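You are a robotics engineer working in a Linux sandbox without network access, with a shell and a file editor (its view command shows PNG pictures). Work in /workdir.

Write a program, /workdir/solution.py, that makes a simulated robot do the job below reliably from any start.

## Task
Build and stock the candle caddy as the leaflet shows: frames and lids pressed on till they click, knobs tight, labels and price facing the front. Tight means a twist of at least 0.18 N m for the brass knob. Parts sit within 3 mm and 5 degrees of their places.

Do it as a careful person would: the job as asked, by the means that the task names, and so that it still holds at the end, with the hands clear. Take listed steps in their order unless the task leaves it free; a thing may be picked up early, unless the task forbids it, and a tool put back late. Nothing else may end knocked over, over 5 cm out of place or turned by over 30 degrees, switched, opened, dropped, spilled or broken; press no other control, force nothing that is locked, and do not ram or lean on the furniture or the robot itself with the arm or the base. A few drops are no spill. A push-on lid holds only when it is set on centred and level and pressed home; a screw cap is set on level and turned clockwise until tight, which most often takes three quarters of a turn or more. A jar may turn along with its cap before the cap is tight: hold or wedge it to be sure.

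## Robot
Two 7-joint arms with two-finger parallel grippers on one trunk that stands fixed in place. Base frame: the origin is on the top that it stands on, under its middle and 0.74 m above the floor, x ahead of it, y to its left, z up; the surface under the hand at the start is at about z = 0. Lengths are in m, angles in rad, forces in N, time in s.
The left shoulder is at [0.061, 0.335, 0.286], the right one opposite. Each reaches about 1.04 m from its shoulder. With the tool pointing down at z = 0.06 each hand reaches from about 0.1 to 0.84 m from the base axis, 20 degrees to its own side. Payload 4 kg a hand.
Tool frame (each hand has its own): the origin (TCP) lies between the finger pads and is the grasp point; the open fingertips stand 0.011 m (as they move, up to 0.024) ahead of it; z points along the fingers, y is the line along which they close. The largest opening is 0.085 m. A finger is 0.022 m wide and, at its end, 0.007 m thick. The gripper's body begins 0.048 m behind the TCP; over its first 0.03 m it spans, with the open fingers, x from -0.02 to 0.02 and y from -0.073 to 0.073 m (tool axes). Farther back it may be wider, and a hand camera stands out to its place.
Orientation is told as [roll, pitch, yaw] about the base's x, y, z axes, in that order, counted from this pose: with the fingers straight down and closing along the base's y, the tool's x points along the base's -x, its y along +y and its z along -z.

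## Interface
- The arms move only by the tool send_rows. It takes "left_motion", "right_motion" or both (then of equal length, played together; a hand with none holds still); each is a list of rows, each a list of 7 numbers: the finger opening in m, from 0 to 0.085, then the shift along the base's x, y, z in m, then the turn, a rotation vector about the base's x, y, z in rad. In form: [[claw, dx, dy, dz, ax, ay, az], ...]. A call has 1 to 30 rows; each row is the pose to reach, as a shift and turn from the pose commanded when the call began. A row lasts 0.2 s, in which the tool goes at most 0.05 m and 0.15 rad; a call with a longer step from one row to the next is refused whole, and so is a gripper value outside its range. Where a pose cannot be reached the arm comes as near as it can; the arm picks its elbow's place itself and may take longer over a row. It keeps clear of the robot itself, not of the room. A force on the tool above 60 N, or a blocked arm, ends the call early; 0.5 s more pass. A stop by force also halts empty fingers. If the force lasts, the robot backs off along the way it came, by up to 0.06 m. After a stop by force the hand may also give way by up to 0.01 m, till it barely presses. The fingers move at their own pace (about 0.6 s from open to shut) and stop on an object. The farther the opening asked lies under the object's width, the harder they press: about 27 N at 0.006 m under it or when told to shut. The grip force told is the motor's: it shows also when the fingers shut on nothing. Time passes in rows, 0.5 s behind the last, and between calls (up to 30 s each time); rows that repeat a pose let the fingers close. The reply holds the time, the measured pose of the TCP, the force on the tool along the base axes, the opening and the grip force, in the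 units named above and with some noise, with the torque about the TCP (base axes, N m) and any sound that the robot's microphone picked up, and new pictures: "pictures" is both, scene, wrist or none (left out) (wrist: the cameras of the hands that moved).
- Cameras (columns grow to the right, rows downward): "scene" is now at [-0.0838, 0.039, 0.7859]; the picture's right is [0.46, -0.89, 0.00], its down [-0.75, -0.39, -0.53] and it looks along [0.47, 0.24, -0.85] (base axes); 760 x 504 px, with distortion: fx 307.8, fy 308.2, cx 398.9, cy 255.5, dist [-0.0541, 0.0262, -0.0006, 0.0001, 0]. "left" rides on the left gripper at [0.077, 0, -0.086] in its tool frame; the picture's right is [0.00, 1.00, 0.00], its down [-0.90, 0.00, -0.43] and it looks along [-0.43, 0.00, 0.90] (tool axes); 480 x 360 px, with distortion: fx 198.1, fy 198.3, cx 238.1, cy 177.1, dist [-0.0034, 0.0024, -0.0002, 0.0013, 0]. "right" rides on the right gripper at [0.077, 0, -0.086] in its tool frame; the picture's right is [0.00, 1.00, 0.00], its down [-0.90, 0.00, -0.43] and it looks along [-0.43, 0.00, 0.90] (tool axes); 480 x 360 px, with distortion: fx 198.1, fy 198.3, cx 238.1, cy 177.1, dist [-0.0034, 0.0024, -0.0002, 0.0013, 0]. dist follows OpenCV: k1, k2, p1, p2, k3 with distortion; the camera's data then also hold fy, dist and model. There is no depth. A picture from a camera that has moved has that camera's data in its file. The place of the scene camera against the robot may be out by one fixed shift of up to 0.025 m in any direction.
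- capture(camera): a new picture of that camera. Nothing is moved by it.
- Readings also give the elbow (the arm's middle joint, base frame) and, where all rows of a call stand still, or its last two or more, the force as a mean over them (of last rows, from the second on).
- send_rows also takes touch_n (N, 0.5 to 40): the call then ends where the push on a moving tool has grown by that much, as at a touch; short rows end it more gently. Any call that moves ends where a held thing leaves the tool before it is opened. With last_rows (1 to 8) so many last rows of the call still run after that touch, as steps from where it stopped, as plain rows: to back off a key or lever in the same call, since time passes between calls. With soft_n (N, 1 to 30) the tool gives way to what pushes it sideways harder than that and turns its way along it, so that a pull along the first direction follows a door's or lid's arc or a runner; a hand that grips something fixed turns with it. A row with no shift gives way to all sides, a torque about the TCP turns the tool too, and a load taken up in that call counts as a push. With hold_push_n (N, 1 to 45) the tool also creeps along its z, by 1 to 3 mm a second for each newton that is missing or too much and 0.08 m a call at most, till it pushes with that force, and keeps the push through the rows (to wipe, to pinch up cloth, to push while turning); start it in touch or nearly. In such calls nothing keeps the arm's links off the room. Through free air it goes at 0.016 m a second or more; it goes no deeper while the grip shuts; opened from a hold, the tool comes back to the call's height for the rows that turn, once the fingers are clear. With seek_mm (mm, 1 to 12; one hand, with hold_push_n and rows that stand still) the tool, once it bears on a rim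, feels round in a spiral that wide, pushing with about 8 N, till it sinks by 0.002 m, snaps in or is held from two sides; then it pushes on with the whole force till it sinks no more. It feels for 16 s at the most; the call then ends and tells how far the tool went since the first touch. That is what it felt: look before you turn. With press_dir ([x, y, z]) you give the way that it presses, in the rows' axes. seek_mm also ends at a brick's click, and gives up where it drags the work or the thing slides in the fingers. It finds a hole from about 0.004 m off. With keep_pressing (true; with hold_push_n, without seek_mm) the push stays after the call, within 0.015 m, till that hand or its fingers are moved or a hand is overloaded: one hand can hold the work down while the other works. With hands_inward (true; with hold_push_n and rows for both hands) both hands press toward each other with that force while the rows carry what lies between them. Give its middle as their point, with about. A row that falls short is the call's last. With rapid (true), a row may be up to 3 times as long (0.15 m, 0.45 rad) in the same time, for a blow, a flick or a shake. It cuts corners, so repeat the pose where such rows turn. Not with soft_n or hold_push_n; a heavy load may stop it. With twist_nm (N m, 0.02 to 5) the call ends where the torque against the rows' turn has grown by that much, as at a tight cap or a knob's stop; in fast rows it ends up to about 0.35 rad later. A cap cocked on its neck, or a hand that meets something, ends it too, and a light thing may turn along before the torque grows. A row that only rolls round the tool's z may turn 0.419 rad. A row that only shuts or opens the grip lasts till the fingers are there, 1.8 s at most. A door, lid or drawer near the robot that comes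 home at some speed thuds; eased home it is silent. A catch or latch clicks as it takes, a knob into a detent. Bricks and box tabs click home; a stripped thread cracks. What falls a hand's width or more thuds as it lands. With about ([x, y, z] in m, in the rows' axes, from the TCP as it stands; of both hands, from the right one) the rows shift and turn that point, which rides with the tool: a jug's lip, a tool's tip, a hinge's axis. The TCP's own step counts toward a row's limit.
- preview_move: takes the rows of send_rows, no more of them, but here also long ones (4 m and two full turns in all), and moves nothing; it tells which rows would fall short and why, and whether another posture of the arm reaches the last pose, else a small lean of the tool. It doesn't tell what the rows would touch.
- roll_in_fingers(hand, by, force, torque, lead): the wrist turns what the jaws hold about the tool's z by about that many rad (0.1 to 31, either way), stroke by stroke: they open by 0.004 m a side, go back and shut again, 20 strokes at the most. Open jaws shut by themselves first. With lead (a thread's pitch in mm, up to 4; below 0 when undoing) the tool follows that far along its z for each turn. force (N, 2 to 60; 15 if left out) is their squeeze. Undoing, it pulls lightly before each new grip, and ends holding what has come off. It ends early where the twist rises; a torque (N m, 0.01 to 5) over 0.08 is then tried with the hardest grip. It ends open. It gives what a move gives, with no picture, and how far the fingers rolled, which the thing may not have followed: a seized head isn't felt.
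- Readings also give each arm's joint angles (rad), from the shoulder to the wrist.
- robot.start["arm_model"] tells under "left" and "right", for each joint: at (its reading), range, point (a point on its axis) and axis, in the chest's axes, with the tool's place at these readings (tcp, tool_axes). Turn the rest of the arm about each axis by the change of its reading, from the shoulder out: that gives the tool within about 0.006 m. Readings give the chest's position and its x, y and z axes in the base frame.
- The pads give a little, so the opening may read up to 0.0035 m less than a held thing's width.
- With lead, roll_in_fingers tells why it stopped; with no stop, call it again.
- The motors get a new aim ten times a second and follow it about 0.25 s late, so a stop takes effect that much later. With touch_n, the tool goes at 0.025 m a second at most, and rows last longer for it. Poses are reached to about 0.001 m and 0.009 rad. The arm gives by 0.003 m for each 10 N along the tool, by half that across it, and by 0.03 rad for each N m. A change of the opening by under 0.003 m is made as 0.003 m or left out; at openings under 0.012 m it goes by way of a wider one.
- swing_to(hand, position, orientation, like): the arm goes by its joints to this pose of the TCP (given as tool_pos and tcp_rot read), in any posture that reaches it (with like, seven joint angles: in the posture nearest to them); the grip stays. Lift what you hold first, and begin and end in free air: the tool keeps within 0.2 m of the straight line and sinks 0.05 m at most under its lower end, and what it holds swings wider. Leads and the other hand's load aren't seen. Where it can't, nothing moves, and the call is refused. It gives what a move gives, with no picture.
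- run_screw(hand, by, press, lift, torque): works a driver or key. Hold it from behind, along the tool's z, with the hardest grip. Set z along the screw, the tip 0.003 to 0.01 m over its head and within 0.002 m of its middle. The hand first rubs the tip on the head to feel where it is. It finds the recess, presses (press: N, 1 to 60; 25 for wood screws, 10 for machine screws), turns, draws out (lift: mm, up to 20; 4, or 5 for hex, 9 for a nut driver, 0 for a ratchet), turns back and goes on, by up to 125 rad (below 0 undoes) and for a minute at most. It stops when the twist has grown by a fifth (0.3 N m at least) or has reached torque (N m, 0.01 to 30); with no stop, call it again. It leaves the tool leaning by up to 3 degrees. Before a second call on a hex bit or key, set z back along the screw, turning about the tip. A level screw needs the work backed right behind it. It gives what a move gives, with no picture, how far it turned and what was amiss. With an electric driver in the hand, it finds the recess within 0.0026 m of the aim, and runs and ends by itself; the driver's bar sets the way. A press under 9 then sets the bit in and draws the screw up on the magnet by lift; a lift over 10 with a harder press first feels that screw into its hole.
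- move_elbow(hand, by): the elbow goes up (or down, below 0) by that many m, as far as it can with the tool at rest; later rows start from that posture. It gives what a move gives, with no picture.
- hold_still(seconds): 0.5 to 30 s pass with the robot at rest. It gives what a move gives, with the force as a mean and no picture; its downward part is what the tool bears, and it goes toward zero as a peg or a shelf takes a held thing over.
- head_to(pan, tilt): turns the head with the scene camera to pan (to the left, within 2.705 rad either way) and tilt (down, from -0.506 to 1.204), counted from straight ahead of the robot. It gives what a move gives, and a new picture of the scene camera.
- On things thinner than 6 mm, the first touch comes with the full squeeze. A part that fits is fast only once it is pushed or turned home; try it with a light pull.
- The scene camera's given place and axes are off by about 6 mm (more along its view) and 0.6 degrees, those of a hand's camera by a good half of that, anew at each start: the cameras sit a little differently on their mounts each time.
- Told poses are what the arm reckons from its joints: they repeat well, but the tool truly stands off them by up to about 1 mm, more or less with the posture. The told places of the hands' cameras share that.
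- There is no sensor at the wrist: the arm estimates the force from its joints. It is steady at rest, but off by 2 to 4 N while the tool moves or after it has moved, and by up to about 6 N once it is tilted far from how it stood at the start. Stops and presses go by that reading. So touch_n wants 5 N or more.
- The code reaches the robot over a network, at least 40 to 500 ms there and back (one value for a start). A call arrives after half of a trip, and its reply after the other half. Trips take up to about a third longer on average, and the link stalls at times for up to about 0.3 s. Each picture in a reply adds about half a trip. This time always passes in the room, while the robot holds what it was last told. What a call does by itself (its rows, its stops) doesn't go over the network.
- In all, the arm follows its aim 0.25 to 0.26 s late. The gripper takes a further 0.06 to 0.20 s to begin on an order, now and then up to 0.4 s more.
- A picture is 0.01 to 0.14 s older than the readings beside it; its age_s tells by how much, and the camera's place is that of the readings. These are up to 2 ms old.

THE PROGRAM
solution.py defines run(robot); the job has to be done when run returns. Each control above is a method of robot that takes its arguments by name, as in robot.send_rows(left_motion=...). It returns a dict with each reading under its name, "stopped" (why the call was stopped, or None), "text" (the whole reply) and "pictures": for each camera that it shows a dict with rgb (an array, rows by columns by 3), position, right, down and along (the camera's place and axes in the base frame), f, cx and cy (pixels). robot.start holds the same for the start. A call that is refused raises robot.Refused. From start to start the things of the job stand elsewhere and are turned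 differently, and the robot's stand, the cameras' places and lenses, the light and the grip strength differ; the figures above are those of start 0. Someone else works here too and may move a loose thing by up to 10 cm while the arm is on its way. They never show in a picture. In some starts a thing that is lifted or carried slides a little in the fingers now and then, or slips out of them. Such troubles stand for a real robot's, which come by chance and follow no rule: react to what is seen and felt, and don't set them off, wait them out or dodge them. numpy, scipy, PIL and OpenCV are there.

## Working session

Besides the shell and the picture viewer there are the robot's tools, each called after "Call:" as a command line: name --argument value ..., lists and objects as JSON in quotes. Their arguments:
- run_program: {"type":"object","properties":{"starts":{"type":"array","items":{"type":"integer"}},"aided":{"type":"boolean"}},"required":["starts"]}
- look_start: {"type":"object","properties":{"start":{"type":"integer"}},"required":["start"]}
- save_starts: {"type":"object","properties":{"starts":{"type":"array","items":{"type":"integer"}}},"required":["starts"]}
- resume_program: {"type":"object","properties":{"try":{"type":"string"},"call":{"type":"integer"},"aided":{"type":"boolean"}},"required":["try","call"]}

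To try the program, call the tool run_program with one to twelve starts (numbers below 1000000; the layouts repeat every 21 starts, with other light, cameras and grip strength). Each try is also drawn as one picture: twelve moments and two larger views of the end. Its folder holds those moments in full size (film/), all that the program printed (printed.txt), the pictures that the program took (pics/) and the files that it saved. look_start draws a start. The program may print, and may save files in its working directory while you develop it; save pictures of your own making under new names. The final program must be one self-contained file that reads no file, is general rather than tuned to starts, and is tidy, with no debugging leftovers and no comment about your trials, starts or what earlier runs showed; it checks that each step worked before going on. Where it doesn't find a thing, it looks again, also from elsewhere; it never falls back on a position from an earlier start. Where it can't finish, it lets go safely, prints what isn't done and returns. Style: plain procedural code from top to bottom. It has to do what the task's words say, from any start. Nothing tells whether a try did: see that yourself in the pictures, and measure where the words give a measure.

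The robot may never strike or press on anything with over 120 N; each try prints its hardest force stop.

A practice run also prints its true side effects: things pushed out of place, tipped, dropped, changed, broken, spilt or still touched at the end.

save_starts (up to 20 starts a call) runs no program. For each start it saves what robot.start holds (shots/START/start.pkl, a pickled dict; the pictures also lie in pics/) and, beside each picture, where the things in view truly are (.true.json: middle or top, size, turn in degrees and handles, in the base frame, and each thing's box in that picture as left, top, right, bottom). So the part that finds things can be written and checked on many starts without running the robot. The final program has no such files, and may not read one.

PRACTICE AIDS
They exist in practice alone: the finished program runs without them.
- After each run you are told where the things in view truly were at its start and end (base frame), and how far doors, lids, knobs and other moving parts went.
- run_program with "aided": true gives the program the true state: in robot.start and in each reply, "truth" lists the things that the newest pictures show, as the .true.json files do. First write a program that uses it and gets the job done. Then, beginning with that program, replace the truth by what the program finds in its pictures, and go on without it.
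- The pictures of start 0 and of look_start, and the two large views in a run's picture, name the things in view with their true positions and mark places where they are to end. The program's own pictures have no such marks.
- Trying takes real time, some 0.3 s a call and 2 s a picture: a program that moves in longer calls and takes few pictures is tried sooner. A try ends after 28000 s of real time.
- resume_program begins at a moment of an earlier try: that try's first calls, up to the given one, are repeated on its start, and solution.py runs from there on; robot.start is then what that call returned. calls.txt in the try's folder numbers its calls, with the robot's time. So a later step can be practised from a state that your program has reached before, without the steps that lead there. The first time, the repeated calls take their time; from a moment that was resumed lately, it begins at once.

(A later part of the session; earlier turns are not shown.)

```bash
cd /workdir; cat src/45_pose* src/50_find* src/55_look*
```

```text
FIXED = 1e-5                           # the spread of what is known


def nudge(change):
    return frame(change[:3], turn(*change[3:]))


def solve(residuals, change, spread, scale, worth=60):
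    """Robust least squares for a small change, whose parts are expected within their spread.

    Neighbouring edges err alike, so all residuals together count as worth independent ones."""
    for _ in range(4):
        misfit = residuals(change)
        slopes = np.column_stack([(residuals(change + step) - misfit) / 1e-5 for step in 1e-5 * np.eye(len(change))])
        weights = min(1, worth / len(misfit)) / (scale ** 2 + misfit ** 2) / (1 + (misfit / (3 * scale)) ** 2)
        change = change - np.linalg.solve((slopes.T * weights) @ slopes + np.diag(spread ** -2.0),
                                          (slopes.T * weights) @ misfit + change / spread ** 2)
    return change


def fast_in(thing, other):
    return thing["support"] is other and (thing["kind"], other["kind"]) == ("frame", "base")


def surroundings(view, thing):
    """What may hide a thing in a view, or lie behind it."""
    near = [other for other in state["things"] if other is not thing and not fast_in(other, thing) and (
        in_picture(view, project(view, apply(other["pose"], SURFACES[other["kind"]][::20])), -20).any())]
    return [(hand_solids(view["gap"]), view["tool"])] + [(SHAPES[other["kind"]], other["pose"]) for other in near]


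def solids_of(thing):
    """A thing's shape as far as it is known: a candle's with its label, the base's with the frames in it."""
    solids = SHAPES[thing["kind"]]
    if family(thing["kind"]) == "candle" and thing.get("front"):
        return solids + label(thing["kind"].split()[0])
    return solids + [dict(solid, pose=inverse(thing["pose"]) @ other["pose"] @ solid["pose"])
                     for other in state["things"] if fast_in(other, thing) for solid in SHAPES[other["kind"]]]


def fit(view, thing, spread, pivot, change):
    """Moves a thing's pose onto the edges in a view, by about spread along and round the pivot's axes.

    Begins at a guessed change. Returns the pose, the share of the expected edges that are there, and their number."""
    rest, solids, others = inverse(pivot) @ thing["pose"], solids_of(thing), surroundings(view, thing)
    spread = np.array(spread)
    if all(solid["round"] and "arc" not in solid for solid in solids) and lean_of(thing["pose"]) < 0.3:
        spread[5] = FIXED
    for reach in (5, 3, 2):
        edges = expected_edges(view, solids, pivot @ nudge(change) @ rest, others)
        edges = edges and find_edges(view, edges, reach)
        if edges is None or edges["found"].sum() < 8:
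            return thing["pose"], 0.0, 0
        change = solve(lambda c: misses(view, edges, pivot @ nudge(c) @ rest, SWELL)[edges["found"]],
                       change, spread, reach / 6)
    pose = pivot @ nudge(change) @ rest
    agree = edges["found"] & (np.abs(misses(view, edges, pose, SWELL)) < 0.8)
    return pose, agree.mean(), agree.sum()


def take_view(hand):
    """A picture from a hand's camera at rest, with the table's colour as white."""
    call("hold_still", seconds=0.5)
    picture = call("capture", camera=hand)["pictures"][hand]
    u, _, v = np.linalg.svd(np.column_stack([picture[axis] for axis in ("right", "down", "along")]))
    told = frame(picture["position"], u @ v)
    view = {"rgb": np.array(picture["rgb"], np.float32), "told": told, "camera": told @ state["mount"][hand],
            "tool": tool(hand), "gap": float(reading(hand, "finger_gap")), "dist": np.array(picture["dist"], float),
            "lens": np.array([[picture["f"], 0, picture["cx"]], [0, picture["fy"], picture["cy"]], [0, 0, 1]], float)}
    return whiten(view)


def whiten(view):
    rows, columns = view["rgb"].shape[:2]
    pixels = np.stack(np.meshgrid(np.arange(0, columns, 6), np.arange(0, rows, 6)), -1).reshape(-1, 2)
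    rays, eye = rays_of(view, pixels), view["camera"][:3, 3]
    x, y, _ = (eye - rays * eye[2] / np.minimum(rays[:, 2:], -1e-3)).T
    table = (x > 0.05) & (x < 0.6) & (y > -0.3) & (y < 0.78)
    colours = view["rgb"][pixels[:, 1], pixels[:, 0]][table | (table.mean() < 0.15)]
    brightness = colours.sum(1)
    return dict(view, rgb=view["rgb"] / np.median(colours[brightness >= np.percentile(brightness, 78)], axis=0))

# ---------------------------------------------------------------- finding things on the table

# Mean and spread of log brightness, log red/green and log green/blue, with the table as white.
TINTS = {"table": ((-0.15, 0.0, 0.01), (0.25, 0.03, 0.05)), "floor": ((-0.2, 0.03, 0.15), (0.2, 0.03, 0.05)),
         "iron": ((-1.35, 0.07, 0.1), (0.35, 0.05, 0.08)), "brown": ((-0.95, 0.22, 0.18), (0.35, 0.07, 0.09)),
         "green": ((-0.95, -0.1, 0.13), (0.35, 0.06, 0.09)), "oak": ((-0.4, 0.19, 0.33), (0.2, 0.045, 0.06)),
         "brass": ((-0.6, 0.23, 0.85), (0.35, 0.08, 0.25)), "wax": ((-0.42, 0.09, 0.18), (0.15, 0.025, 0.035))}
# How each kind looks from above: at which height, its half length and width (or radius), and its tints.
FOOTPRINTS = {"base": (0.011, (0.148, 0.05), ("iron",)), "tier": (0.003, (0.156, 0.029), ("iron",)),
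              "bar": (0.012, (0.163, 0.011), ("brown",)), "rack": (0.028, (0.073, 0.06), ("oak",)),
              "stand": (0.015, (0.04, 0.02), ("oak",)), "lid": (0.015, (0.0245,), ("oak",)),
              "knob": (0.014, (0.013,), ("brass",)), "candle": (0.045, (0.0235,), ("brown", "green", "wax"))}
LEAST_SCORE = {"base": 0.55, "tier": 0.55, "bar": 0.45, "rack": 0.45, "stand": 0.45, "lid": 0.6, "knob": 0.4,
               "candle": 0.45}
CELL = 0.004
GRID = np.stack(np.meshgrid(np.arange(0.0, 0.74, CELL), np.arange(-0.42, 0.86, CELL)), -1)


def tints_in(view):
    """For each pixel the odds of each tint, and whether the gripper leaves it free."""
    if "tints" not in view:
        rgb = cv2.GaussianBlur(view["rgb"], (0, 0), 0.6) + 0.02
        features = np.log(np.stack([rgb.mean(2), rgb[..., 0] / rgb[..., 1], rgb[..., 1] / rgb[..., 2]], -1))
        odds = {name: (1 + (((features - mean) / spread) ** 2).sum(2) / 6) ** -4.5 / np.prod(spread)
                for name, (mean, spread) in TINTS.items()}
        total = sum(odds.values()) + 1
        view["tints"] = {name: (odd / total).astype(np.float32) for name, odd in odds.items()}
        rows, columns = rgb.shape[:2]
        pixels = np.stack(np.meshgrid(np.arange(2, columns, 4), np.arange(2, rows, 4)), -1)
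        free = np.isinf(cast(view, [(hand_solids(view["gap"]), view["tool"])], pixels)[1])
        view["free"] = cv2.resize(cv2.erode(free.astype(np.float32), np.ones((3, 3))), (columns, rows))
    return view["tints"], view["free"]


def share_at(views, tints, points):
    """The share of the tints at a 2-d array of points, as the views have it together, and how well each is seen."""
    total, weights = 0, 0
    for view in views:
        odds, free = tints_in(view)
        pixels, eye = project(view, points), view["camera"][:3, 3]
        weight = (sample(free, pixels) > 0.9) * in_picture(view, pixels, 2) * (
            eye[2] / np.linalg.norm(points - eye, axis=2)) ** 4
        total, weights = total + weight * sample(sum(odds[tint] for tint in tints), pixels), weights + weight
    return (total / (weights + 1e-6)).astype(np.float32), weights


def sightings(views, kind):
    """Poses at which the views show the footprint of a kind, each with a score, the best first."""
    height, half, tints = FOOTPRINTS[kind]
    share, weights = share_at(views, tints, np.dstack([GRID, np.full(GRID.shape[:2], height)]))
    size = int((np.hypot.reduce(half) + 0.02) / CELL)
    x, y = np.meshgrid(*[CELL * np.arange(-size, size + 1)] * 2)
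    yaws = np.arange(0, PI, 0.008 / half[0]) if len(half) == 2 else [0.0]
    scores = []
    for yaw in yaws:
        along, across = x * np.cos(yaw) + y * np.sin(yaw), y * np.cos(yaw) - x * np.sin(yaw)
        beyond = np.maximum(abs(along) - half[0], abs(across) - half[1]) if len(half) == 2 else np.hypot(x, y) - half
        inside, band = np.clip(0.3 - beyond / CELL, 0, 1), (beyond > 0.004) & (beyond < 0.016)
        scores.append(cv2.filter2D(share, -1, inside / inside.sum() - band / band.sum(), borderType=cv2.BORDER_CONSTANT))
    score, turned = np.max(scores, 0) * (weights > 0.02), np.argmax(scores, 0)
    peaks = np.argwhere((score > 0.15) & (score == cv2.dilate(score, np.ones((9, 9)))))
    found = [(score[i, j], upright(*GRID[i, j], 0, yaws[turned[i, j]])) for i, j in peaks]
    return sorted(found, key=lambda sighting: -sighting[0])


def mean_share(views, tints, pose, x, y, z):
    """The share of the tints in a box, given by its ranges in a thing's frame."""
    points = np.stack(np.meshgrid(*(np.linspace(*span, 5) for span in (x, y, z))), -1).reshape(5, -1, 3)
    share, weights = share_at(views, tints, apply(pose, points))
    return (share * weights).sum() / (weights.sum() + 1e-6)


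def identify(views, name, pose):
    """The kind of a sighting, and its pose with the base's sign holder to the front."""
    if name == "candle":
        green, brown = (mean_share(views, (tint,), pose, (-0.018, 0.018), (-0.018, 0.018), (0.005, 0.05))
                        for tint in ("green", "brown"))
        return ("green candle" if green > 0.6 * brown else "brown candle"), pose
    if name == "base":
        pose = max((pose @ frame((0, shift, 0), turn(z=flip)) for flip in (0, PI) for shift in (-0.004, 0, 0.004)),
                   key=lambda p: mean_share(views, ("iron",), p, (-0.025, 0.025), (-0.062, -0.056), (0.01, 0.016))
                   - mean_share(views, ("iron",), p, (-0.025, 0.025), (0.056, 0.062), (0.01, 0.016))
                   - abs(apart(p, pose)))
    return name, pose


def taken(pose, things):
    """Whether one of the things stands at a place."""
    return any(nearest([bounds_of(SURFACES[thing["kind"]])],
                       apply(inverse(thing["pose"]), [(*pose[:2, 3], 0.01)])) < 0.008 for thing in things)


def spot(views, kind, known):
    """The sightings of a kind that none of the known things explains, the best first."""
    poses = []
    for score, pose in sightings(views, family(kind)):
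        if score > LEAST_SCORE[family(kind)] and not taken(pose, known):
            seen, pose = identify(views, family(kind), pose)
            if seen == kind:
                poses.append(pose)
    return poses

# ---------------------------------------------------------------- looking at things

ON_TABLE = {"base": 1, "tier": 1, "bar": 1, "rack": 1, "lid": 5, "stand": 1, "knob": 2,
            "green candle": 2, "brown candle": 3}
IN_HOLDERS = {"rack": [("frame", (x, 0, 0.006)) for x in (-0.045, 0.045)], "stand": [("sign", (0, 0, 0.006))]}
STANDING = (0.008, 0.008, FIXED, FIXED, FIXED, 0.1)
LEAST_AGREEMENT = 0.55


def home_in(view, thing, spread, pivot=None):
    """Fits a thing to a view, if need be from several first guesses. Returns its pose, or None if it isn't there."""
    pivot = thing["pose"] if pivot is None else pivot
    steps = [step for step in CORNERS[:, None] * np.array(spread[:3]) * [[0.5], [1.2]] for step in step]
    steps += [sign * step for step in np.diag(spread[:3]) for sign in (-1.7, -0.8, 0.8, 1.7)]
    guesses = [np.zeros(3)]
    for step in sorted(steps, key=np.linalg.norm):
        if np.linalg.norm(guesses - step, axis=1).min() > 0.0028:
            guesses.append(step)
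    results = []
    for step in guesses:
        results.append(fit(view, thing, spread, pivot, np.r_[step, 0, 0, 0]))
        if results[-1][1] > 0.93 and results[-1][2] >= 15:
            break
    pose, agreement, count = max(results, key=lambda r: r[1] * min(r[2], 30) - 100 * distance(r[0], thing["pose"]))
    return pose if agreement > LEAST_AGREEMENT and count >= 10 else None


def sight(view, thing, spread=STANDING, pivot=None):
    """Corrects a thing's pose by a view; a thing that isn't there counts as lost."""
    pose = home_in(view, thing, spread, pivot)
    if pose is None:
        root = thing
        while root["support"]:
            root = root["support"]
        root["lost"] = True
        raise Mishap(f"the {thing['kind']} is not where it was")
    put(thing, pose)


def viewpoints(hand, at, away, leans):
    """Clear tool poses, all round, from which a hand's camera sees a point."""
    target = np.array([0.077, 0, -0.086]) + away * np.array([-np.sin(0.35), 0, np.cos(0.35)])
    solids, points = moving_solids(hand, state["load"]), obstacles(state["load"] and state["load"]["thing"])
    poses = [pointing(at, heading, lean) @ frame(-target) for lean in leans for heading in around(16)]
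    return [pose for pose in poses if posture(hand, pose) is not None and clearance(solids, pose, points) > 0.025]


def overviews(hand):
    """Takes views of the whole table, ring by ring, and yields all views so far after each ring."""
    views = []
    for radius, bearings in ((0.42, (1.1, 0.5, -0.1, -0.7, -1.25)), (0.27, (-1.0, -0.3, 0.4, 1.1)),
                             (0.54, (0.8, 0.2, -0.4, -1.0))):
        for bearing in bearings:
            bearing = bearing if hand == "left" else 0.7 - bearing / 2
            at = state["shoulder"][hand][:2] + radius * np.array([np.cos(bearing), np.sin(bearing)])
            travel(hand, pointing((*at, 0.4), bearing, -0.12))
            views.append(take_view(hand))
        yield views


def survey():
    """Finds all parts, and notes what else the hands have to keep clear of."""
    for views in overviews("left"):
        found = []
        for kind, count in ON_TABLE.items():
            found += [{"kind": kind, "pose": pose, "support": None} for pose in spot(views, kind, found)[:count]]
        if len(found) == sum(ON_TABLE.values()):
            break
    else:
        raise Mishap("some parts are not to be seen")
    state["things"] = found + [{"kind": kind, "pose": holder["pose"] @ frame(at), "support": holder}
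                               for holder in found for kind, at in IN_HOLDERS.get(holder["kind"], [])]
    fence_off()


def fence_off():
    """Notes where there is surely table, and the leaflet, which leans back behind the parts beside the left arm."""
    points = np.vstack([apply(thing["pose"], SURFACES[thing["kind"]]) for thing in state["things"]])
    state["table"] = cv2.convexHull(points[:, :2].astype(np.float32))
    foot = points[points[:, 1] > 0.42, 0].min(initial=0.3) - 0.005
    leaflet = [(foot - 0.16 * share, y, 0.26 * share) for share in np.linspace(0, 1, 30) for y in np.arange(0.39, 0.86, 0.01)]
    state["fixtures"] = np.vstack([state["fixtures"], leaflet])


def calibrate(hand, base):
    """Finds how a camera truly sits on its hand, from views of the base taken all round."""
    poses = viewpoints(hand, apply(base["pose"], (0, 0, 0.025)), 0.23, (0, -0.4, 0.4))
    chosen = poses[:1]
    while 0 < len(chosen) < 7:
        chosen.append(max(poses, key=lambda pose: min(np.linalg.norm((pose - other)[:3, :3] * (1, 1, 3))
                                                      for other in chosen)))
    views = []
    for pose in sorted(chosen, key=lambda pose: posture(hand, pose)[6]):
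        travel(hand, pose)
        views.append(take_view(hand))
    places = [home_in(view, base, (0.008, 0.008, 0.004, 0.01, 0.01, 0.1)) for view in views]
    change, agreement = np.zeros(12), [0]
    for reach in (2, 5, 3, 2) if sum(place is not None for place in places) >= 3 else ():
        edges = [(view, find_edges(view, expected_edges(view, SHAPES["base"], place, surroundings(view, base)), reach))
                 for view, place in zip(views, places) if place is not None]

        def misfits(c):
            return [misses(view, some, base["pose"] @ nudge(c[6:]), SWELL, view["told"] @ nudge(c[:6]))[some["found"]]
                    for view, some in edges]

        for scale in (4, 1):
            change = solve(lambda c: np.concatenate(misfits(c)), change,
                           np.r_[[0.004] * 3, [0.008] * 3, 0.01, 0.01, FIXED, FIXED, FIXED, 0.1], scale * reach / 6, 400)
        agreement = [np.mean(np.abs(misfit) < 0.8) for misfit in misfits(change)]
        views = [dict(view, camera=view["told"] @ nudge(change[:6])) for view in views]
        places = [base["pose"] @ nudge(change[6:])] * len(views)
    if min(agreement) < 0.6:
        base["lost"] = True
        raise Mishap(f"the {hand} camera's views of the base do not agree")
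    state["mount"][hand] = nudge(change[:6])
    put(base, places[0])


def search(hand, thing):
    """Finds a thing again that has been moved or dropped: first from close by, then from all over the table."""
    known = [other for other in state["things"] if not rests_on(other, thing)]

    def closer_views():
        views = []
        for side in (0, 2.1, -2.1):
            poses = viewpoints(hand, (*thing["pose"][:2, 3], 0), 0.42, (0, -0.3))
            if poses:
                travel(hand, min(poses, key=lambda pose: abs(wrap(heading_of(pose) - heading_of(tool(hand)) - side))))
                views.append(take_view(hand))
                yield views
        yield from overviews(hand)

    for views in closer_views():
        pose = home_in(views[-1], thing, STANDING)
        for place in spot(views, thing["kind"], known)[:1] if pose is None else ():
            turns = {"base": [0], "stand": [0, PI], "rack": [0, PI], "tier": [0, PI], "bar": [0, PI]}.get(
                thing["kind"], [yaw_of(thing["pose"])])
            pose = min((place @ frame(axes=turn(z=angle)) for angle in turns),
                       key=lambda pose: np.linalg.norm(turn_between(pose, thing["pose"])))
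        if pose is not None:
            put(thing, pose)
            thing.update(lost=False, front=False)
            return
    raise Mishap(f"the {thing['kind']} is nowhere to be seen")


def colours_at(view, thing, points, normals):
    """The colours at a 2-d array of points on a thing, and how squarely the view shows each."""
    world, eye = apply(thing["pose"], points), view["camera"][:3, 3]
    pixels = project(view, world)
    depth = cast(view, [(SHAPES[thing["kind"]], thing["pose"])] + surroundings(view, thing), pixels)[1]
    shown = in_picture(view, pixels, 2) & (depth > np.linalg.norm(world - eye, axis=2) - 0.003)
    facing = (unit(eye - world) * (normals @ thing["pose"][:3, :3].T)).sum(2)
    return sample(view["rgb"], pixels) + 0.02, np.clip(facing - 0.15, 0, 1) * shown


def read_label(views, candle):
    """Turns a candle's pose so that its label faces -y. Returns whether the leaf on the label was measured."""
    angles, heights = np.meshgrid(around(180), np.r_[0.013, 0.016, 0.057, 0.059, np.linspace(0.035, 0.049, 8)])
    normals = np.dstack([np.sin(angles), -np.cos(angles), np.zeros_like(angles)])
    paper = 0                          # above zero where the label's height is lighter than the glass over and under it
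    for view in views:
        colours, weights = colours_at(view, candle, 0.0235 * normals + heights[..., None] * (0, 0, 1), normals)
        lighter = np.log(colours[4:, :, 0].mean(0) / colours[:4, :, 0].mean(0))
        paper = paper + np.clip((lighter - 0.13) / 0.08, -1, 1) * np.minimum(weights[2:].min(0), 0.1)
    off = np.abs(wrap(angles[0][:, None] - angles[0]))
    direction = angles[0, np.argmax((paper * (np.clip(8 * (0.82 - off), 0, 1) + 0.05 * np.cos(off))).sum(1))]
    redness, shown = np.log(colours[4:, :, 0] / colours[4:, :, 1]).mean(0), weights[2:].min(0) > 0
    measured = False
    for _ in range(3):
        off = wrap(angles[0] - direction)
        leaf, flanks = np.abs(off) < 0.4, (np.abs(np.abs(off) - 0.53) < 0.13) & shown
        if not flanks.any() or not shown[np.abs(off) < 0.3].all() or np.median(paper[flanks]) <= 0:
            break
        excess = np.maximum(redness - np.median(redness[flanks]) - 0.04, 0) * leaf
        measured = excess.max() > 0.08
        if measured:
            direction += (excess * off).sum() / excess.sum()
    candle["pose"] = candle["pose"] @ frame(axes=turn(z=direction))
    return measured


def read_price(views, sign):
    """Turns the sign's pose so that its slate face is at -y. Returns whether a face was seen."""
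    x, z = np.meshgrid(np.linspace(-0.025, 0.025, 15), np.linspace(0.016, 0.03, 6))
    for side in SIDES:
        normals = np.dstack([0 * x, side + 0 * x, 0 * x])
        colours, weights = colours_at(views[-1], sign, np.dstack([x, 0.002 * side + 0 * x, z]), normals)
        if (weights > 0.1).mean() > 0.5:
            red, _, blue = np.median(colours[weights > 0.1], axis=0)
            if (red / blue < 1.35) != (side < 0):
                sign["pose"] = sign["pose"] @ frame(axes=turn(z=PI))
            return True
    return False


def find_front(hand, thing):
    """Looks at a candle or the sign from its likeliest front till that is known. Returns whether it is."""
    read = read_price if thing["kind"] == "sign" else read_label
    poses, views = viewpoints(hand, apply(thing["pose"], (0, 0, 0.035)), 0.21, (0.2, -0.1, -0.4)), []
    while poses and len(views) < 5:
        pose = min(poses, key=lambda pose: abs(wrap(heading_of(pose) - yaw_of(thing["pose"]) + PI / 2))
                   - 0.6 * (pose[:2, 2] @ -pose[:2, 0]))
        poses = [other for other in poses if abs(wrap(heading_of(other) - heading_of(pose))) > 0.3]
        travel(hand, pose)
        views.append(take_view(hand))
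        sight(views[-1], thing)
        if read(views, thing):
            return True
    return False
```

```bash
cd /workdir; cat src/60_plan* src/70_handle* src/80_steps* src/90_run*
```

```text
# ---------------------------------------------------------------- choosing hand and grip

# How a kind of part is handled:
#   spots       points between the pads, the best first; lowest: the height down to which the fingers reach
#   width       between the pads; heading: the camera's side; leans: of the hand, the best first
#   directions  in how many the grip can be turned round the part; even: whether the part fits in each of them
#   lift        from this far above, the part is looked at and taken; hover: the same for its seat
#   entry       this far above its seat the part first meets it; depth: once below this, it is in
Handling = namedtuple("Handling", "spots lowest width heading leans directions even lift hover entry depth")
LEANS = (0, -0.2, 0.2, -0.4, 0.4, -0.6, 0.6)
HANDLING = {
    "candle": Handling([(0, 0, 0.046)], 0.031, 0.047, -PI / 2, LEANS, 24, False, 0.06, 0.04, 0.008, 0.002),
    "lid": Handling([(0, 0, 0.012)], 0.0045, 0.0485, 0, LEANS[:5], 16, True, 0.07, 0.035, 0.006, 0.0034),
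    "frame": Handling([(0, 0, 0.2)], 0.186, 0.016, 0, LEANS[:5], 2, True, 0.085, 0.05, 0.024, 0.012),
    "tier": Handling([(0, 0, 0.023)], 0.006, 0.0595, 0, LEANS[:5], 2, True, 0.13, 0.16, 0.135, 0.01),
    "bar": Handling([(x, 0, 0.009) for x in (0.05, 0.085, -0.11, 0.12)], 0.002, 0.022, 0, LEANS, 2, True,
                    0.08, 0.06, 0.028, 0.008),
    "knob": Handling([(0, 0, 0.012)], 0.0045, 0.0255, 0, LEANS[:1], 16, True, 0.07, 0.035, 0.0065, 0.003),
    "sign": Handling([(0, -0.004, 0.021)], 0.0125, 0.06, -PI / 2, (0.3, 0.2, 0.4, 0.55), 1, False,
                     0.07, 0.045, 0.01, 0.005),
    "stand": Handling([(0, 0, 0.011)], 0.005, 0.04, 0, LEANS[:5], 2, False, 0.07, 0.05, 0.002, 0.003)}
SPARE = 0.016                          # the fingers open this much wider than what they take


def handling_of(thing):
    return HANDLING[family(thing["kind"])]


def grip_pose(how, point, direction, lean):
    """The tool's pose in the frame of the part that it holds."""
    past = (point[2] - how.lowest - 0.011 * abs(np.sin(lean))) / np.cos(lean)
    return (frame(axes=turn(z=direction)) @ pointing(point, how.heading, lean)
            @ frame((0, 0, past - tip_of(how.width))))


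def strain(hand, pose, lift, solids, points):
    """How awkward it is for a hand to come down to a pose from lift above it; infinite if it can't."""
    low, high = (posture(hand, above(pose, height)) for height in (0, lift))
    if low is None or high is None:
        return np.inf
    room = min(clearance(solids, above(pose, height), points) for height in (0, lift / 2, lift))
    folds = np.array([low[3], high[3]])
    return (np.inf if room < 0.0005 else 0) + 120 * max(0, 0.01 - room) + 2 * max(0, abs(low[6]) - 2.3) \
        + 4 * np.maximum(0, np.maximum(0.75 - folds, folds - 2.35)).max()


def plan(thing, goal):
    """The easiest way to bring a thing to goal: hand, grip, the turn it gets there, and the effort. Or None."""
    how, points = handling_of(thing), obstacles(thing)
    solids, directions = hand_solids(how.width + SPARE), around(how.directions)
    round_about = [points[np.linalg.norm(points[:, :2] - pose[:2, 3], axis=1) < 0.32] for pose in (thing["pose"], goal)]
    whim = np.random.default_rng(state["mishaps"])     # after mishaps, other ways get their turn
    best = {"effort": np.inf}
    for hand in HANDS:
        for (rank, point), lean in product(enumerate(how.spots), how.leans):
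            effort = rank + 2 * abs(lean - how.leans[0]) + 0.8 * (hand in state["parked"]) + 0.4 * (hand == "right")
            luck = whim.uniform(0, 0.3 * state["mishaps"], len(directions))
            if effort >= best["effort"]:
                continue
            grips = [grip_pose(how, point, direction, lean) for direction in directions]
            take, leave = (np.array([strain(hand, pose @ grip, lift, solids, some) for grip in grips])
                           for pose, lift, some in zip((thing["pose"], goal), (how.lift, how.hover), round_about))
            if family(thing["kind"]) == "candle":
                take += np.minimum(np.abs(wrap(directions)), 1) ** 2 * 1.5     # keep the label in view
            first, second = (np.array([(0 if angles is None else angles[6]) for angles in (
                posture(hand, pose @ grip) for grip in grips)]) for pose in (thing["pose"], goal))
            take += luck + 0.15 * np.abs(first - reading(hand, "joint angles")[6])
            totals = effort + take[:, None] + leave + 0.1 * np.abs(first[:, None] - second)
            totals[~(how.even | np.eye(len(grips), dtype=bool))] = np.inf
            i, j = np.unravel_index(totals.argmin(), totals.shape)
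            if totals[i, j] < best["effort"] and route(
                    hand, above(thing["pose"] @ grips[i], how.lift), above(goal @ grips[j], how.hover),
                    {"thing": thing, "held": inverse(grips[i]), "width": how.width}):
                best = {"effort": totals[i, j], "hand": hand, "grip": grips[i], "spin": grips[j] @ inverse(grips[i])}
    return best if "hand" in best else None


def free_places(thing):
    """Free poses for a thing on the table, those in easiest reach of both arms first."""
    points, box = obstacles(thing), [bounds_of(SURFACES[thing["kind"]])]
    places = [place for place in GRID[::10, ::10].reshape(-1, 2)
              if cv2.pointPolygonTest(state["table"], tuple(place.tolist()), True) > 0.03]
    for place in sorted(places, key=lambda at: sum((np.linalg.norm(at - shoulder[:2]) - 0.45) ** 2
                                                   for shoulder in state["shoulder"].values())):
        for yaw in around(8):
            pose = upright(*place, 0, yaw)
            if clearance(box, pose, points) > 0.045:
                yield pose


def stopover(mover, thing, goal):
    """A place to which mover can be taken so that thing, which is it or stands in it, can go on to goal."""
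    start, best = mover["pose"], (np.inf, None)
    for count, place in enumerate(free_places(mover)):
        first = plan(mover, place)
        if first:
            put(mover, place)
            second = plan(thing, goal)
            put(mover, start)
            if second and first["effort"] + second["effort"] < best[0]:
                best = (first["effort"] + second["effort"], place)
        if count >= (16 if best[1] is not None else 80):
            break
    if best[1] is None:
        raise Mishap(f"no hand can bring the {thing['kind']} to its place")
    return best[1]

# ---------------------------------------------------------------- taking and setting down

NEARBY = (0.002, 0.002, FIXED, FIXED, FIXED, 0.01)
PERCHED = (0.002, 0.002, 0.003, 0.02, 0.02, 0.01)
IN_FINGERS = (0.0007, 0.0005, 0.005, 0.015, 0.04, 0.01)     # a load slides down, or swings between the pads
LONG = ("tier", "bar")                 # in the hand, these hide the caddy
PROBES = [(0, 0, 0)] * 2 + [(r * np.cos(a), r * np.sin(a), 0) for r in (0.0012, 0.0022) for a in around(4) + 350 * r]


def place_of(support, seat):
    return support["pose"] @ seat if support else seat


def fetch(thing, goal):
    """Takes a thing up with a grip in which it can be set down at goal."""
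    how, hand = handling_of(thing), None
    opening = min(OPEN, how.width + SPARE)
    for looks in range(4):
        way = plan(thing, goal)
        if way is None or looks == 3:
            raise Mishap(f"the {thing['kind']} cannot be taken as it stands")
        grasp = thing["pose"] @ way["grip"]
        if hand == way["hand"] and np.linalg.norm(turn_between(tool(hand), grasp)) < 0.45:
            break
        hand = way["hand"]
        travel(hand, above(grasp, how.lift), opening)
        view = take_view(hand)
        for other in state["things"]:
            if other is not thing and not other["support"] and apart(other["pose"], thing["pose"]) < 0.11:
                pose = home_in(view, other, STANDING)
                put(other, other["pose"] if pose is None else pose)
        sight(view, thing)
    if lower(hand, grasp, touch_n=TOUCH) and distance(tool(hand), grasp) > 0.003:
        rise(hand, above(grasp, how.lift)[2, 3] - tool(hand)[2, 3])
        raise Mishap(f"something is in the way at the {thing['kind']}")
    settle(hand, grasp, 0.001)
    width = set_gap(hand, max(0, how.width - 0.012))
    pose = home_in(take_view(hand), thing, NEARBY) if abs(width - how.width) < 0.003 else None
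    if pose is None:
        set_gap(hand, opening)
        rise(hand, how.lift)
        raise Mishap(f"the fingers have missed the {thing['kind']}")
    state["load"] = {"thing": thing, "hand": hand, "held": inverse(tool(hand)) @ pose, "width": width, "tries": 0,
                     "spin": way["spin"], "from": (thing["support"], inverse(place_of(thing["support"], np.eye(4))) @ pose)}
    thing["support"] = None
    rise(hand, how.lift)


def check_load(view):
    """Measures how the load sits in the fingers now."""
    load = state["load"]
    thing, here = load["thing"], view["tool"]
    pose = home_in(view, thing, IN_FINGERS, pointing(here[:3, 3], heading_of(here)))
    if pose is None:
        raise Mishap(f"the {thing['kind']} has shifted in the fingers")
    put(thing, pose)
    if family(thing["kind"]) == "candle":
        if not read_label([view], thing):
            thing["pose"] = pose
    load["held"] = inverse(here) @ thing["pose"]


def set_down(support, seat):
    """Lowers the load into its seat on a support, or onto the table, and keeps hold of it."""
    load = state["load"]
    hand, how, seat = load["hand"], handling_of(load["thing"]), seat @ load["spin"]
    travel(hand, above(place_of(support, seat) @ inverse(load["held"]), how.hover))
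    for probe in PROBES:
        view = take_view(hand)
        check_load(view)
        if support and load["thing"]["kind"] not in LONG:
            sight(view, support, NEARBY, place_of(support, seat))
        goal = place_of(support, seat @ frame(probe)) @ inverse(load["held"])
        over = above(goal, how.entry + 0.004)
        landed = lower(hand, over, touch_n=TOUCH)
        if not landed:
            settle(hand, over, 0.0006, load["held"][:3, 3])
            landed = glide(hand, above(state["aim"][hand], -how.entry - 0.013), 0.02, touch_n=TOUCH)
        if landed and tool(hand)[2, 3] - goal[2, 3] < how.depth:
            return seat
        rise(hand, goal[2, 3] + how.hover - tool(hand)[2, 3])
    raise Mishap(f"the {load['thing']['kind']} does not go into its place")


def let_go(support, seat):
    """Opens the fingers on a load that stands in its seat, and takes the hand up."""
    load, state["load"] = state["load"], None
    thing, how = load["thing"], handling_of(load["thing"])
    put(thing, place_of(support, seat))
    thing.update(support=support, hand=load["hand"], grip=inverse(thing["pose"]) @ tool(load["hand"]))
    set_gap(load["hand"], min(OPEN, how.width + SPARE))
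    rise(load["hand"], how.lift)


def put_back():
    """Returns the load to where it was taken from."""
    support, seat = state["load"]["from"]
    state["load"]["spin"] = np.eye(4)
    let_go(support, set_down(support, seat))


def recover():
    """Sorts out what a mishap has left: a load that is gone or will not go in, and things that are lost."""
    load = state["load"]
    if load and not holding():
        state["load"], thing = None, load["thing"]
        put(thing, upright(*thing["pose"][:2, 3], 0, yaw_of(thing["pose"])))
        thing["lost"] = True
    for thing in state["things"]:
        if thing.get("lost"):
            search(state["load"]["hand"] if state["load"] else "left", thing)
    if state["load"]:
        load["tries"] += 1
        if load["tries"] > 1:
            put_back()


def persist(action, *arguments):
    """Does something, and begins it anew after a mishap."""
    for state["mishaps"] in range(8):
        try:
            recover()
            return action(*arguments)
        except Mishap as mishap:
            print(f"Trying again: {mishap}")
            last = mishap
    raise last

# ---------------------------------------------------------------- the steps of the leaflet

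# Name, kind of part, what it goes on, and where on that.
STEPS = [("left lower candle", "brown candle", "base", (-0.085, 0, 0.0117)),
         ("middle lower candle", "green candle", "base", (0, 0, 0.0117)),
         ("right lower candle", "brown candle", "base", (0.085, 0, 0.0117)),
         ("left lower lid", "lid", "left lower candle", (0, 0, 0.0565)),
         ("middle lower lid", "lid", "middle lower candle", (0, 0, 0.0565)),
         ("right lower lid", "lid", "right lower candle", (0, 0, 0.0565)),
         ("left frame", "frame", "base", (-POST_X, 0, 0.012)),
         ("right frame", "frame", "base", (POST_X, 0, 0.012)),
         ("upper tier", "tier", "base", (0, 0, 0.1277)),
         ("left upper candle", "green candle", "upper tier", (-0.05, 0, 0.003)),
         ("right upper candle", "brown candle", "upper tier", (0.05, 0, 0.003)),
         ("left upper lid", "lid", "left upper candle", (0, 0, 0.0565)),
         ("right upper lid", "lid", "right upper candle", (0, 0, 0.0565)),
         ("handle bar", "bar", "base", (0, 0, 0.2345)),
         ("left knob", "knob", "left frame", (0, 0, 0.2441)),
         ("right knob", "knob", "right frame", (0, 0, 0.2441)),
         ("price sign", "sign", "base", (0, -0.0576, 0.008))]
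THREAD = 0.0056                        # a knob runs this far down its stud


def press_home(hand, forces):
    """Pushes straight down, harder and harder, till a click has been heard. Returns whether it was."""
    for force in forces:
        if "snap" not in state["heard"]:
            follow(hand, [state["aim"][hand]] * 10, hold_push_n=force, press_dir=[0, 0, -1])
    return "snap" in state["heard"]


def press_lid(hand, lid):
    """Presses on the middle of a lid with the shut fingertips."""
    axes = state["aim"][hand][:3, :3]
    edge = np.array([-0.011 * np.sign(axes[2, 0].round(1)), 0, tip_of(0)])
    set_gap(hand, 0)
    lower(hand, frame(apply(lid["pose"], (0, 0, 0.022)) - axes @ edge, axes), touch_n=TOUCH)
    clicked = press_home(hand, (24, 36))
    rise(hand, 0.05)
    if not clicked:
        lid["support"] = None
        raise Mishap("the lid does not click")


def roll(hand, by, torque):
    """Turns a knob clockwise down its stud. Returns whether the twist has risen to torque."""
    stopped = call("roll_in_fingers", hand=hand, by=by, force=20, lead=1.0, torque=torque)["stopped"]
    state["aim"][hand], state["gap"][hand] = tool(hand), float(reading(hand, "finger_gap"))
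    return "twist" in str(stopped)


def screw_on(hand, knob):
    """Runs a knob down its stud till it is tight."""
    loose = knob["pose"] @ knob["grip"]
    lower(hand, loose, touch_n=TOUCH)
    for _ in range(6):
        tight = roll(hand, 16, 0.25)
        sunk = loose[2, 3] - tool(hand)[2, 3]
        glide(hand, frame(loose[:3, 3] - (0, 0, min(sunk, THREAD)), tool(hand)[:3, :3]))
        if tight:
            roll(hand, 1, 0.32)
            break
    set_gap(hand, HANDLING["knob"].width + SPARE)
    rise(hand, HANDLING["knob"].lift)
    if not tight:
        raise Mishap("the knob does not come tight")
    put(knob, above(knob["pose"], -THREAD))


def carry(thing, place):
    """Takes a thing to another place on the table."""
    if not state["load"]:
        fetch(thing, place)
    let_go(None, set_down(None, place))


def take_up(thing, goal):
    """Gets a part into a hand that can set it at goal, if need be by way of another place on the table."""
    if thing["kind"] == "sign" or family(thing["kind"]) == "candle":
        if not thing.get("front"):
            thing["front"] = find_front("left", thing)
    if plan(thing, goal) is None:
        mover = thing["support"] if thing["kind"] == "sign" and thing["support"] else thing
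        if mover is not thing:
            mover.setdefault("home", mover["pose"])
        carry(mover, stopover(mover, thing, goal))
    fetch(thing, goal)


def look_ahead(thing, support, seat):
    """Looks at a support with the empty hand, from where that will hold a part over its seat."""
    way = plan(thing, support["pose"] @ seat)
    if way:
        travel(way["hand"], above(support["pose"] @ seat @ way["spin"] @ way["grip"], handling_of(thing).hover), OPEN)
        sight(take_view(way["hand"]), support)


def bring(thing, support, seat):
    """Takes a part to its seat and leaves it there; a frame is pressed home first, a knob started on its thread."""
    if state["load"] and state["load"]["thing"] is not thing:
        put_back()
    if not state["load"]:
        if thing["kind"] in LONG:
            look_ahead(thing, support, seat)
        take_up(thing, support["pose"] @ seat)
    hand, state["heard"] = state["load"]["hand"], ""
    seat = set_down(support, seat)
    if thing["kind"] == "frame" and not press_home(hand, (24, 36)):
        rise(hand, HANDLING["frame"].hover)
        raise Mishap("the frame does not click")
    if thing["kind"] == "knob":
        roll(hand, 3, 0.25)
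    let_go(support, seat)
    thing["seat"] = seat


def inspect(thing):
    """Looks whether a part sits right; if not, it counts as loose again."""
    hand, how, support = thing["hand"], handling_of(thing), thing["support"]
    over = above(thing["pose"] @ thing["grip"], how.lift)
    if distance(tool(hand), over) > 0.025:
        travel(hand, over, min(OPEN, how.width + SPARE))
    view = take_view(hand)
    pose, thing["support"] = home_in(view, thing, NEARBY if thing["kind"] not in LONG else PERCHED), None
    if pose is None:
        thing["lost"] = True
        raise Mishap(f"the {thing['kind']} has not stayed in its place")
    put(thing, pose)
    if family(thing["kind"]) == "candle" and not (read_label([view], thing) or find_front(hand, thing)):
        raise Mishap("the candle's label is not to be seen")
    goal = support["pose"] @ thing["seat"]
    if distance(thing["pose"], goal) > 0.003 or np.linalg.norm(turn_between(thing["pose"], goal)) > 0.05:
        raise Mishap(f"the {thing['kind']} does not sit right")
    thing["support"] = support


def install(thing, support, seat):
    """Brings a part to its seat, looks whether it sits right and makes it fast there."""
    if thing["support"] is not support:
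        bring(thing, support, seat)
    if "snap" in state["heard"]:
        return
    inspect(thing)
    if thing["kind"] == "lid":
        press_lid(thing["hand"], thing)
    if thing["kind"] == "knob":
        screw_on(thing["hand"], thing)


def easiest(kind, goal, used):
    """The unused part of a kind that is easiest to bring to goal."""
    spare = [thing for thing in state["things"] if thing["kind"] == kind and not any(thing is part for part in used)]
    return spare[0] if len(spare) == 1 else min(
        spare, key=lambda thing: (plan(thing, goal) or {"effort": np.inf})["effort"] + 3 * apart(thing["pose"], goal))


def begin(robot):
    """Notes what is known before the robot has looked round."""
    start = robot.start
    state.update(robot=robot, readings=dict(start), things=[], load=None, heard="", parked=set(), mishaps=0)
    state["shoulder"] = {hand: np.array([0.06, side * 0.33, 0.286]) for hand, side in zip(HANDS, (1, -1))}
    state["aim"] = {hand: tool(hand) for hand in HANDS}
    state["gap"] = {hand: OPEN for hand in HANDS}
    state["mount"] = {hand: np.eye(4) for hand in HANDS}
    state["fixtures"] = surface_points([disc(x, y, (0, 0.36), 0.05, "unknown") for x, y, _ in state["shoulder"].values()]
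                                       + [disc(-0.03, 0, (0, 0.7), 0.06, "unknown")], 0.015)


def withdraw():
    """Sets down whatever is still held, and takes both hands clear."""
    load = state["load"]
    for last_resort in (False, True):
        try:
            if state["load"] and holding():
                if last_resort:
                    glide(load["hand"], above(tool(load["hand"]), -load["thing"]["pose"][2, 3] - 0.01), touch_n=TOUCH)
                    let_go(None, load["thing"]["pose"])
                else:
                    put_back()
        except Mishap as mishap:
            print(f"While letting go: {mishap}")
    state["load"] = None
    for hand in HANDS:
        try:
            park(hand)
        except Mishap as mishap:
            print(f"While taking the {hand} hand clear: {mishap}")


def run(robot):
    begin(robot)
    done = {}
    try:
        persist(survey)
        done["base"] = next(thing for thing in state["things"] if thing["kind"] == "base")
        for hand in HANDS[::-1]:
            persist(calibrate, hand, done["base"])
        for name, kind, support, at in STEPS:
            part = easiest(kind, done[support]["pose"] @ frame(at), done.values())
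            persist(install, part, done[support], frame(at))
            done[name] = part
        for thing in state["things"]:
            if "home" in thing:
                persist(carry, thing, thing["home"])
        print("The caddy is built and stocked.")
    except Mishap as mishap:
        print(f"Stopped: {mishap}. Not done: {', '.join(step[0] for step in STEPS if step[0] not in done) or 'tidying up'}.")
    withdraw()
```

```bash
cd /workdir; ls dev tmp | head -120; cat dev/mk.sh dev/res.sh dev/lg.sh dev/sub.py; ls runs | tail -30; nproc
```

```text
dev:
base.py
cam.py
eng.py
ex1.py
ex2.py
ex3.py
ex4.py
ex5.py
ex6.py
ex7.py
ex8.py
kin.py
lg.sh
log.py
mk.sh
mont.py
res.sh
resume.py
sub.py
xp.py

tmp:
_res.py
a.png
a.py
b.png
c.png
c.py
f.py
f2.py
g2.py
g3.py
g4.py
g_base.py
g_base2.py
k.py
l.py
l.txt
lab.py
lay.py
log.txt
m0.npy
m1.npy
p1.txt
p2.txt
plan_test.py
setup.py
t.py
trace.py
#!/bin/bash
# mk.sh: final build; mk.sh log [experiment file]: with logging
cd /workdir
if [ -n "$1" ]; then cat src/*.py dev/log.py $2 > solution.py; else cat src/*.py > solution.py; fi
python3 -m py_compile solution.py && (python3 -m pyflakes solution.py 2>/dev/null | head)
(cd tmp && python3 -c "import runpy; runpy.run_path('../solution.py')")
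#!/bin/bash
# res.sh run start call [upto]: build for resume_program
cd /workdir
python3 - "$@" <<'P'
import sys,base64
r,s,c=sys.argv[1:4]; up=sys.argv[4] if len(sys.argv)>4 else 'None'
b=base64.b64encode(open(f'runs/{int(r):03d}_start{s}/states/{c}.pkl','rb').read())
t=open('dev/resume.py').read().replace("_pickle.load(open(RESUME,'rb'))","_pickle.loads(__import__('base64').b64decode(_BLOB))")
open('tmp/_res.py','w').write(f"\nRESUME='x/{c}.pkl'; UPTO={up}\n_BLOB={b!r}\n"+t)
P
dev/mk.sh log tmp/_res.py
#!/bin/bash
# lg.sh run start [from to]
f=/workdir/runs/$(printf %03d $((10#$1)))_start$2/log.txt
if [ -n "$3" ]; then awk -v a=$3 -v b=$4 '/^  #/{n=substr($1,2)+0} n>=a&&n<=b' $f; else cat $f; fi | sed -E 's/\[ +/[/g; s/ +\]/]/g; s/([0-9])\.([] ])/\1\2/g; s/  +/ /g' | cut -c1-${W:-190}
def sub(f,a,b,n=1):
    import glob
    f=glob.glob('/workdir/src/'+f+'*')[0] if '/' not in f else f
    s=open(f).read(); assert s.count(a)>=1,(f,a); open(f,'w').write(s.replace(a,b,n))
def between(f,a,b,new):
    import glob
    f=glob.glob('/workdir/src/'+f+'*')[0] if '/' not in f else f
    s=open(f).read(); i=s.index(a); j=s.index(b,i) if b else len(s); open(f,'w').write(s[:i]+new+s[j:])
014_start0
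015_start0
016_start0
017_start0
018_start0
018_start1
018_start2
018_start3
018_start4
018_start5
018_start6
018_start7
018_start8
018_start9
019_start1
019_start12
019_start2
019_start38
019_start7
020_start0
021_start0
022_start0
023_start0
024_start0
025_start1
025_start2
025_start3
025_start4
025_start5
025_start6
2
```

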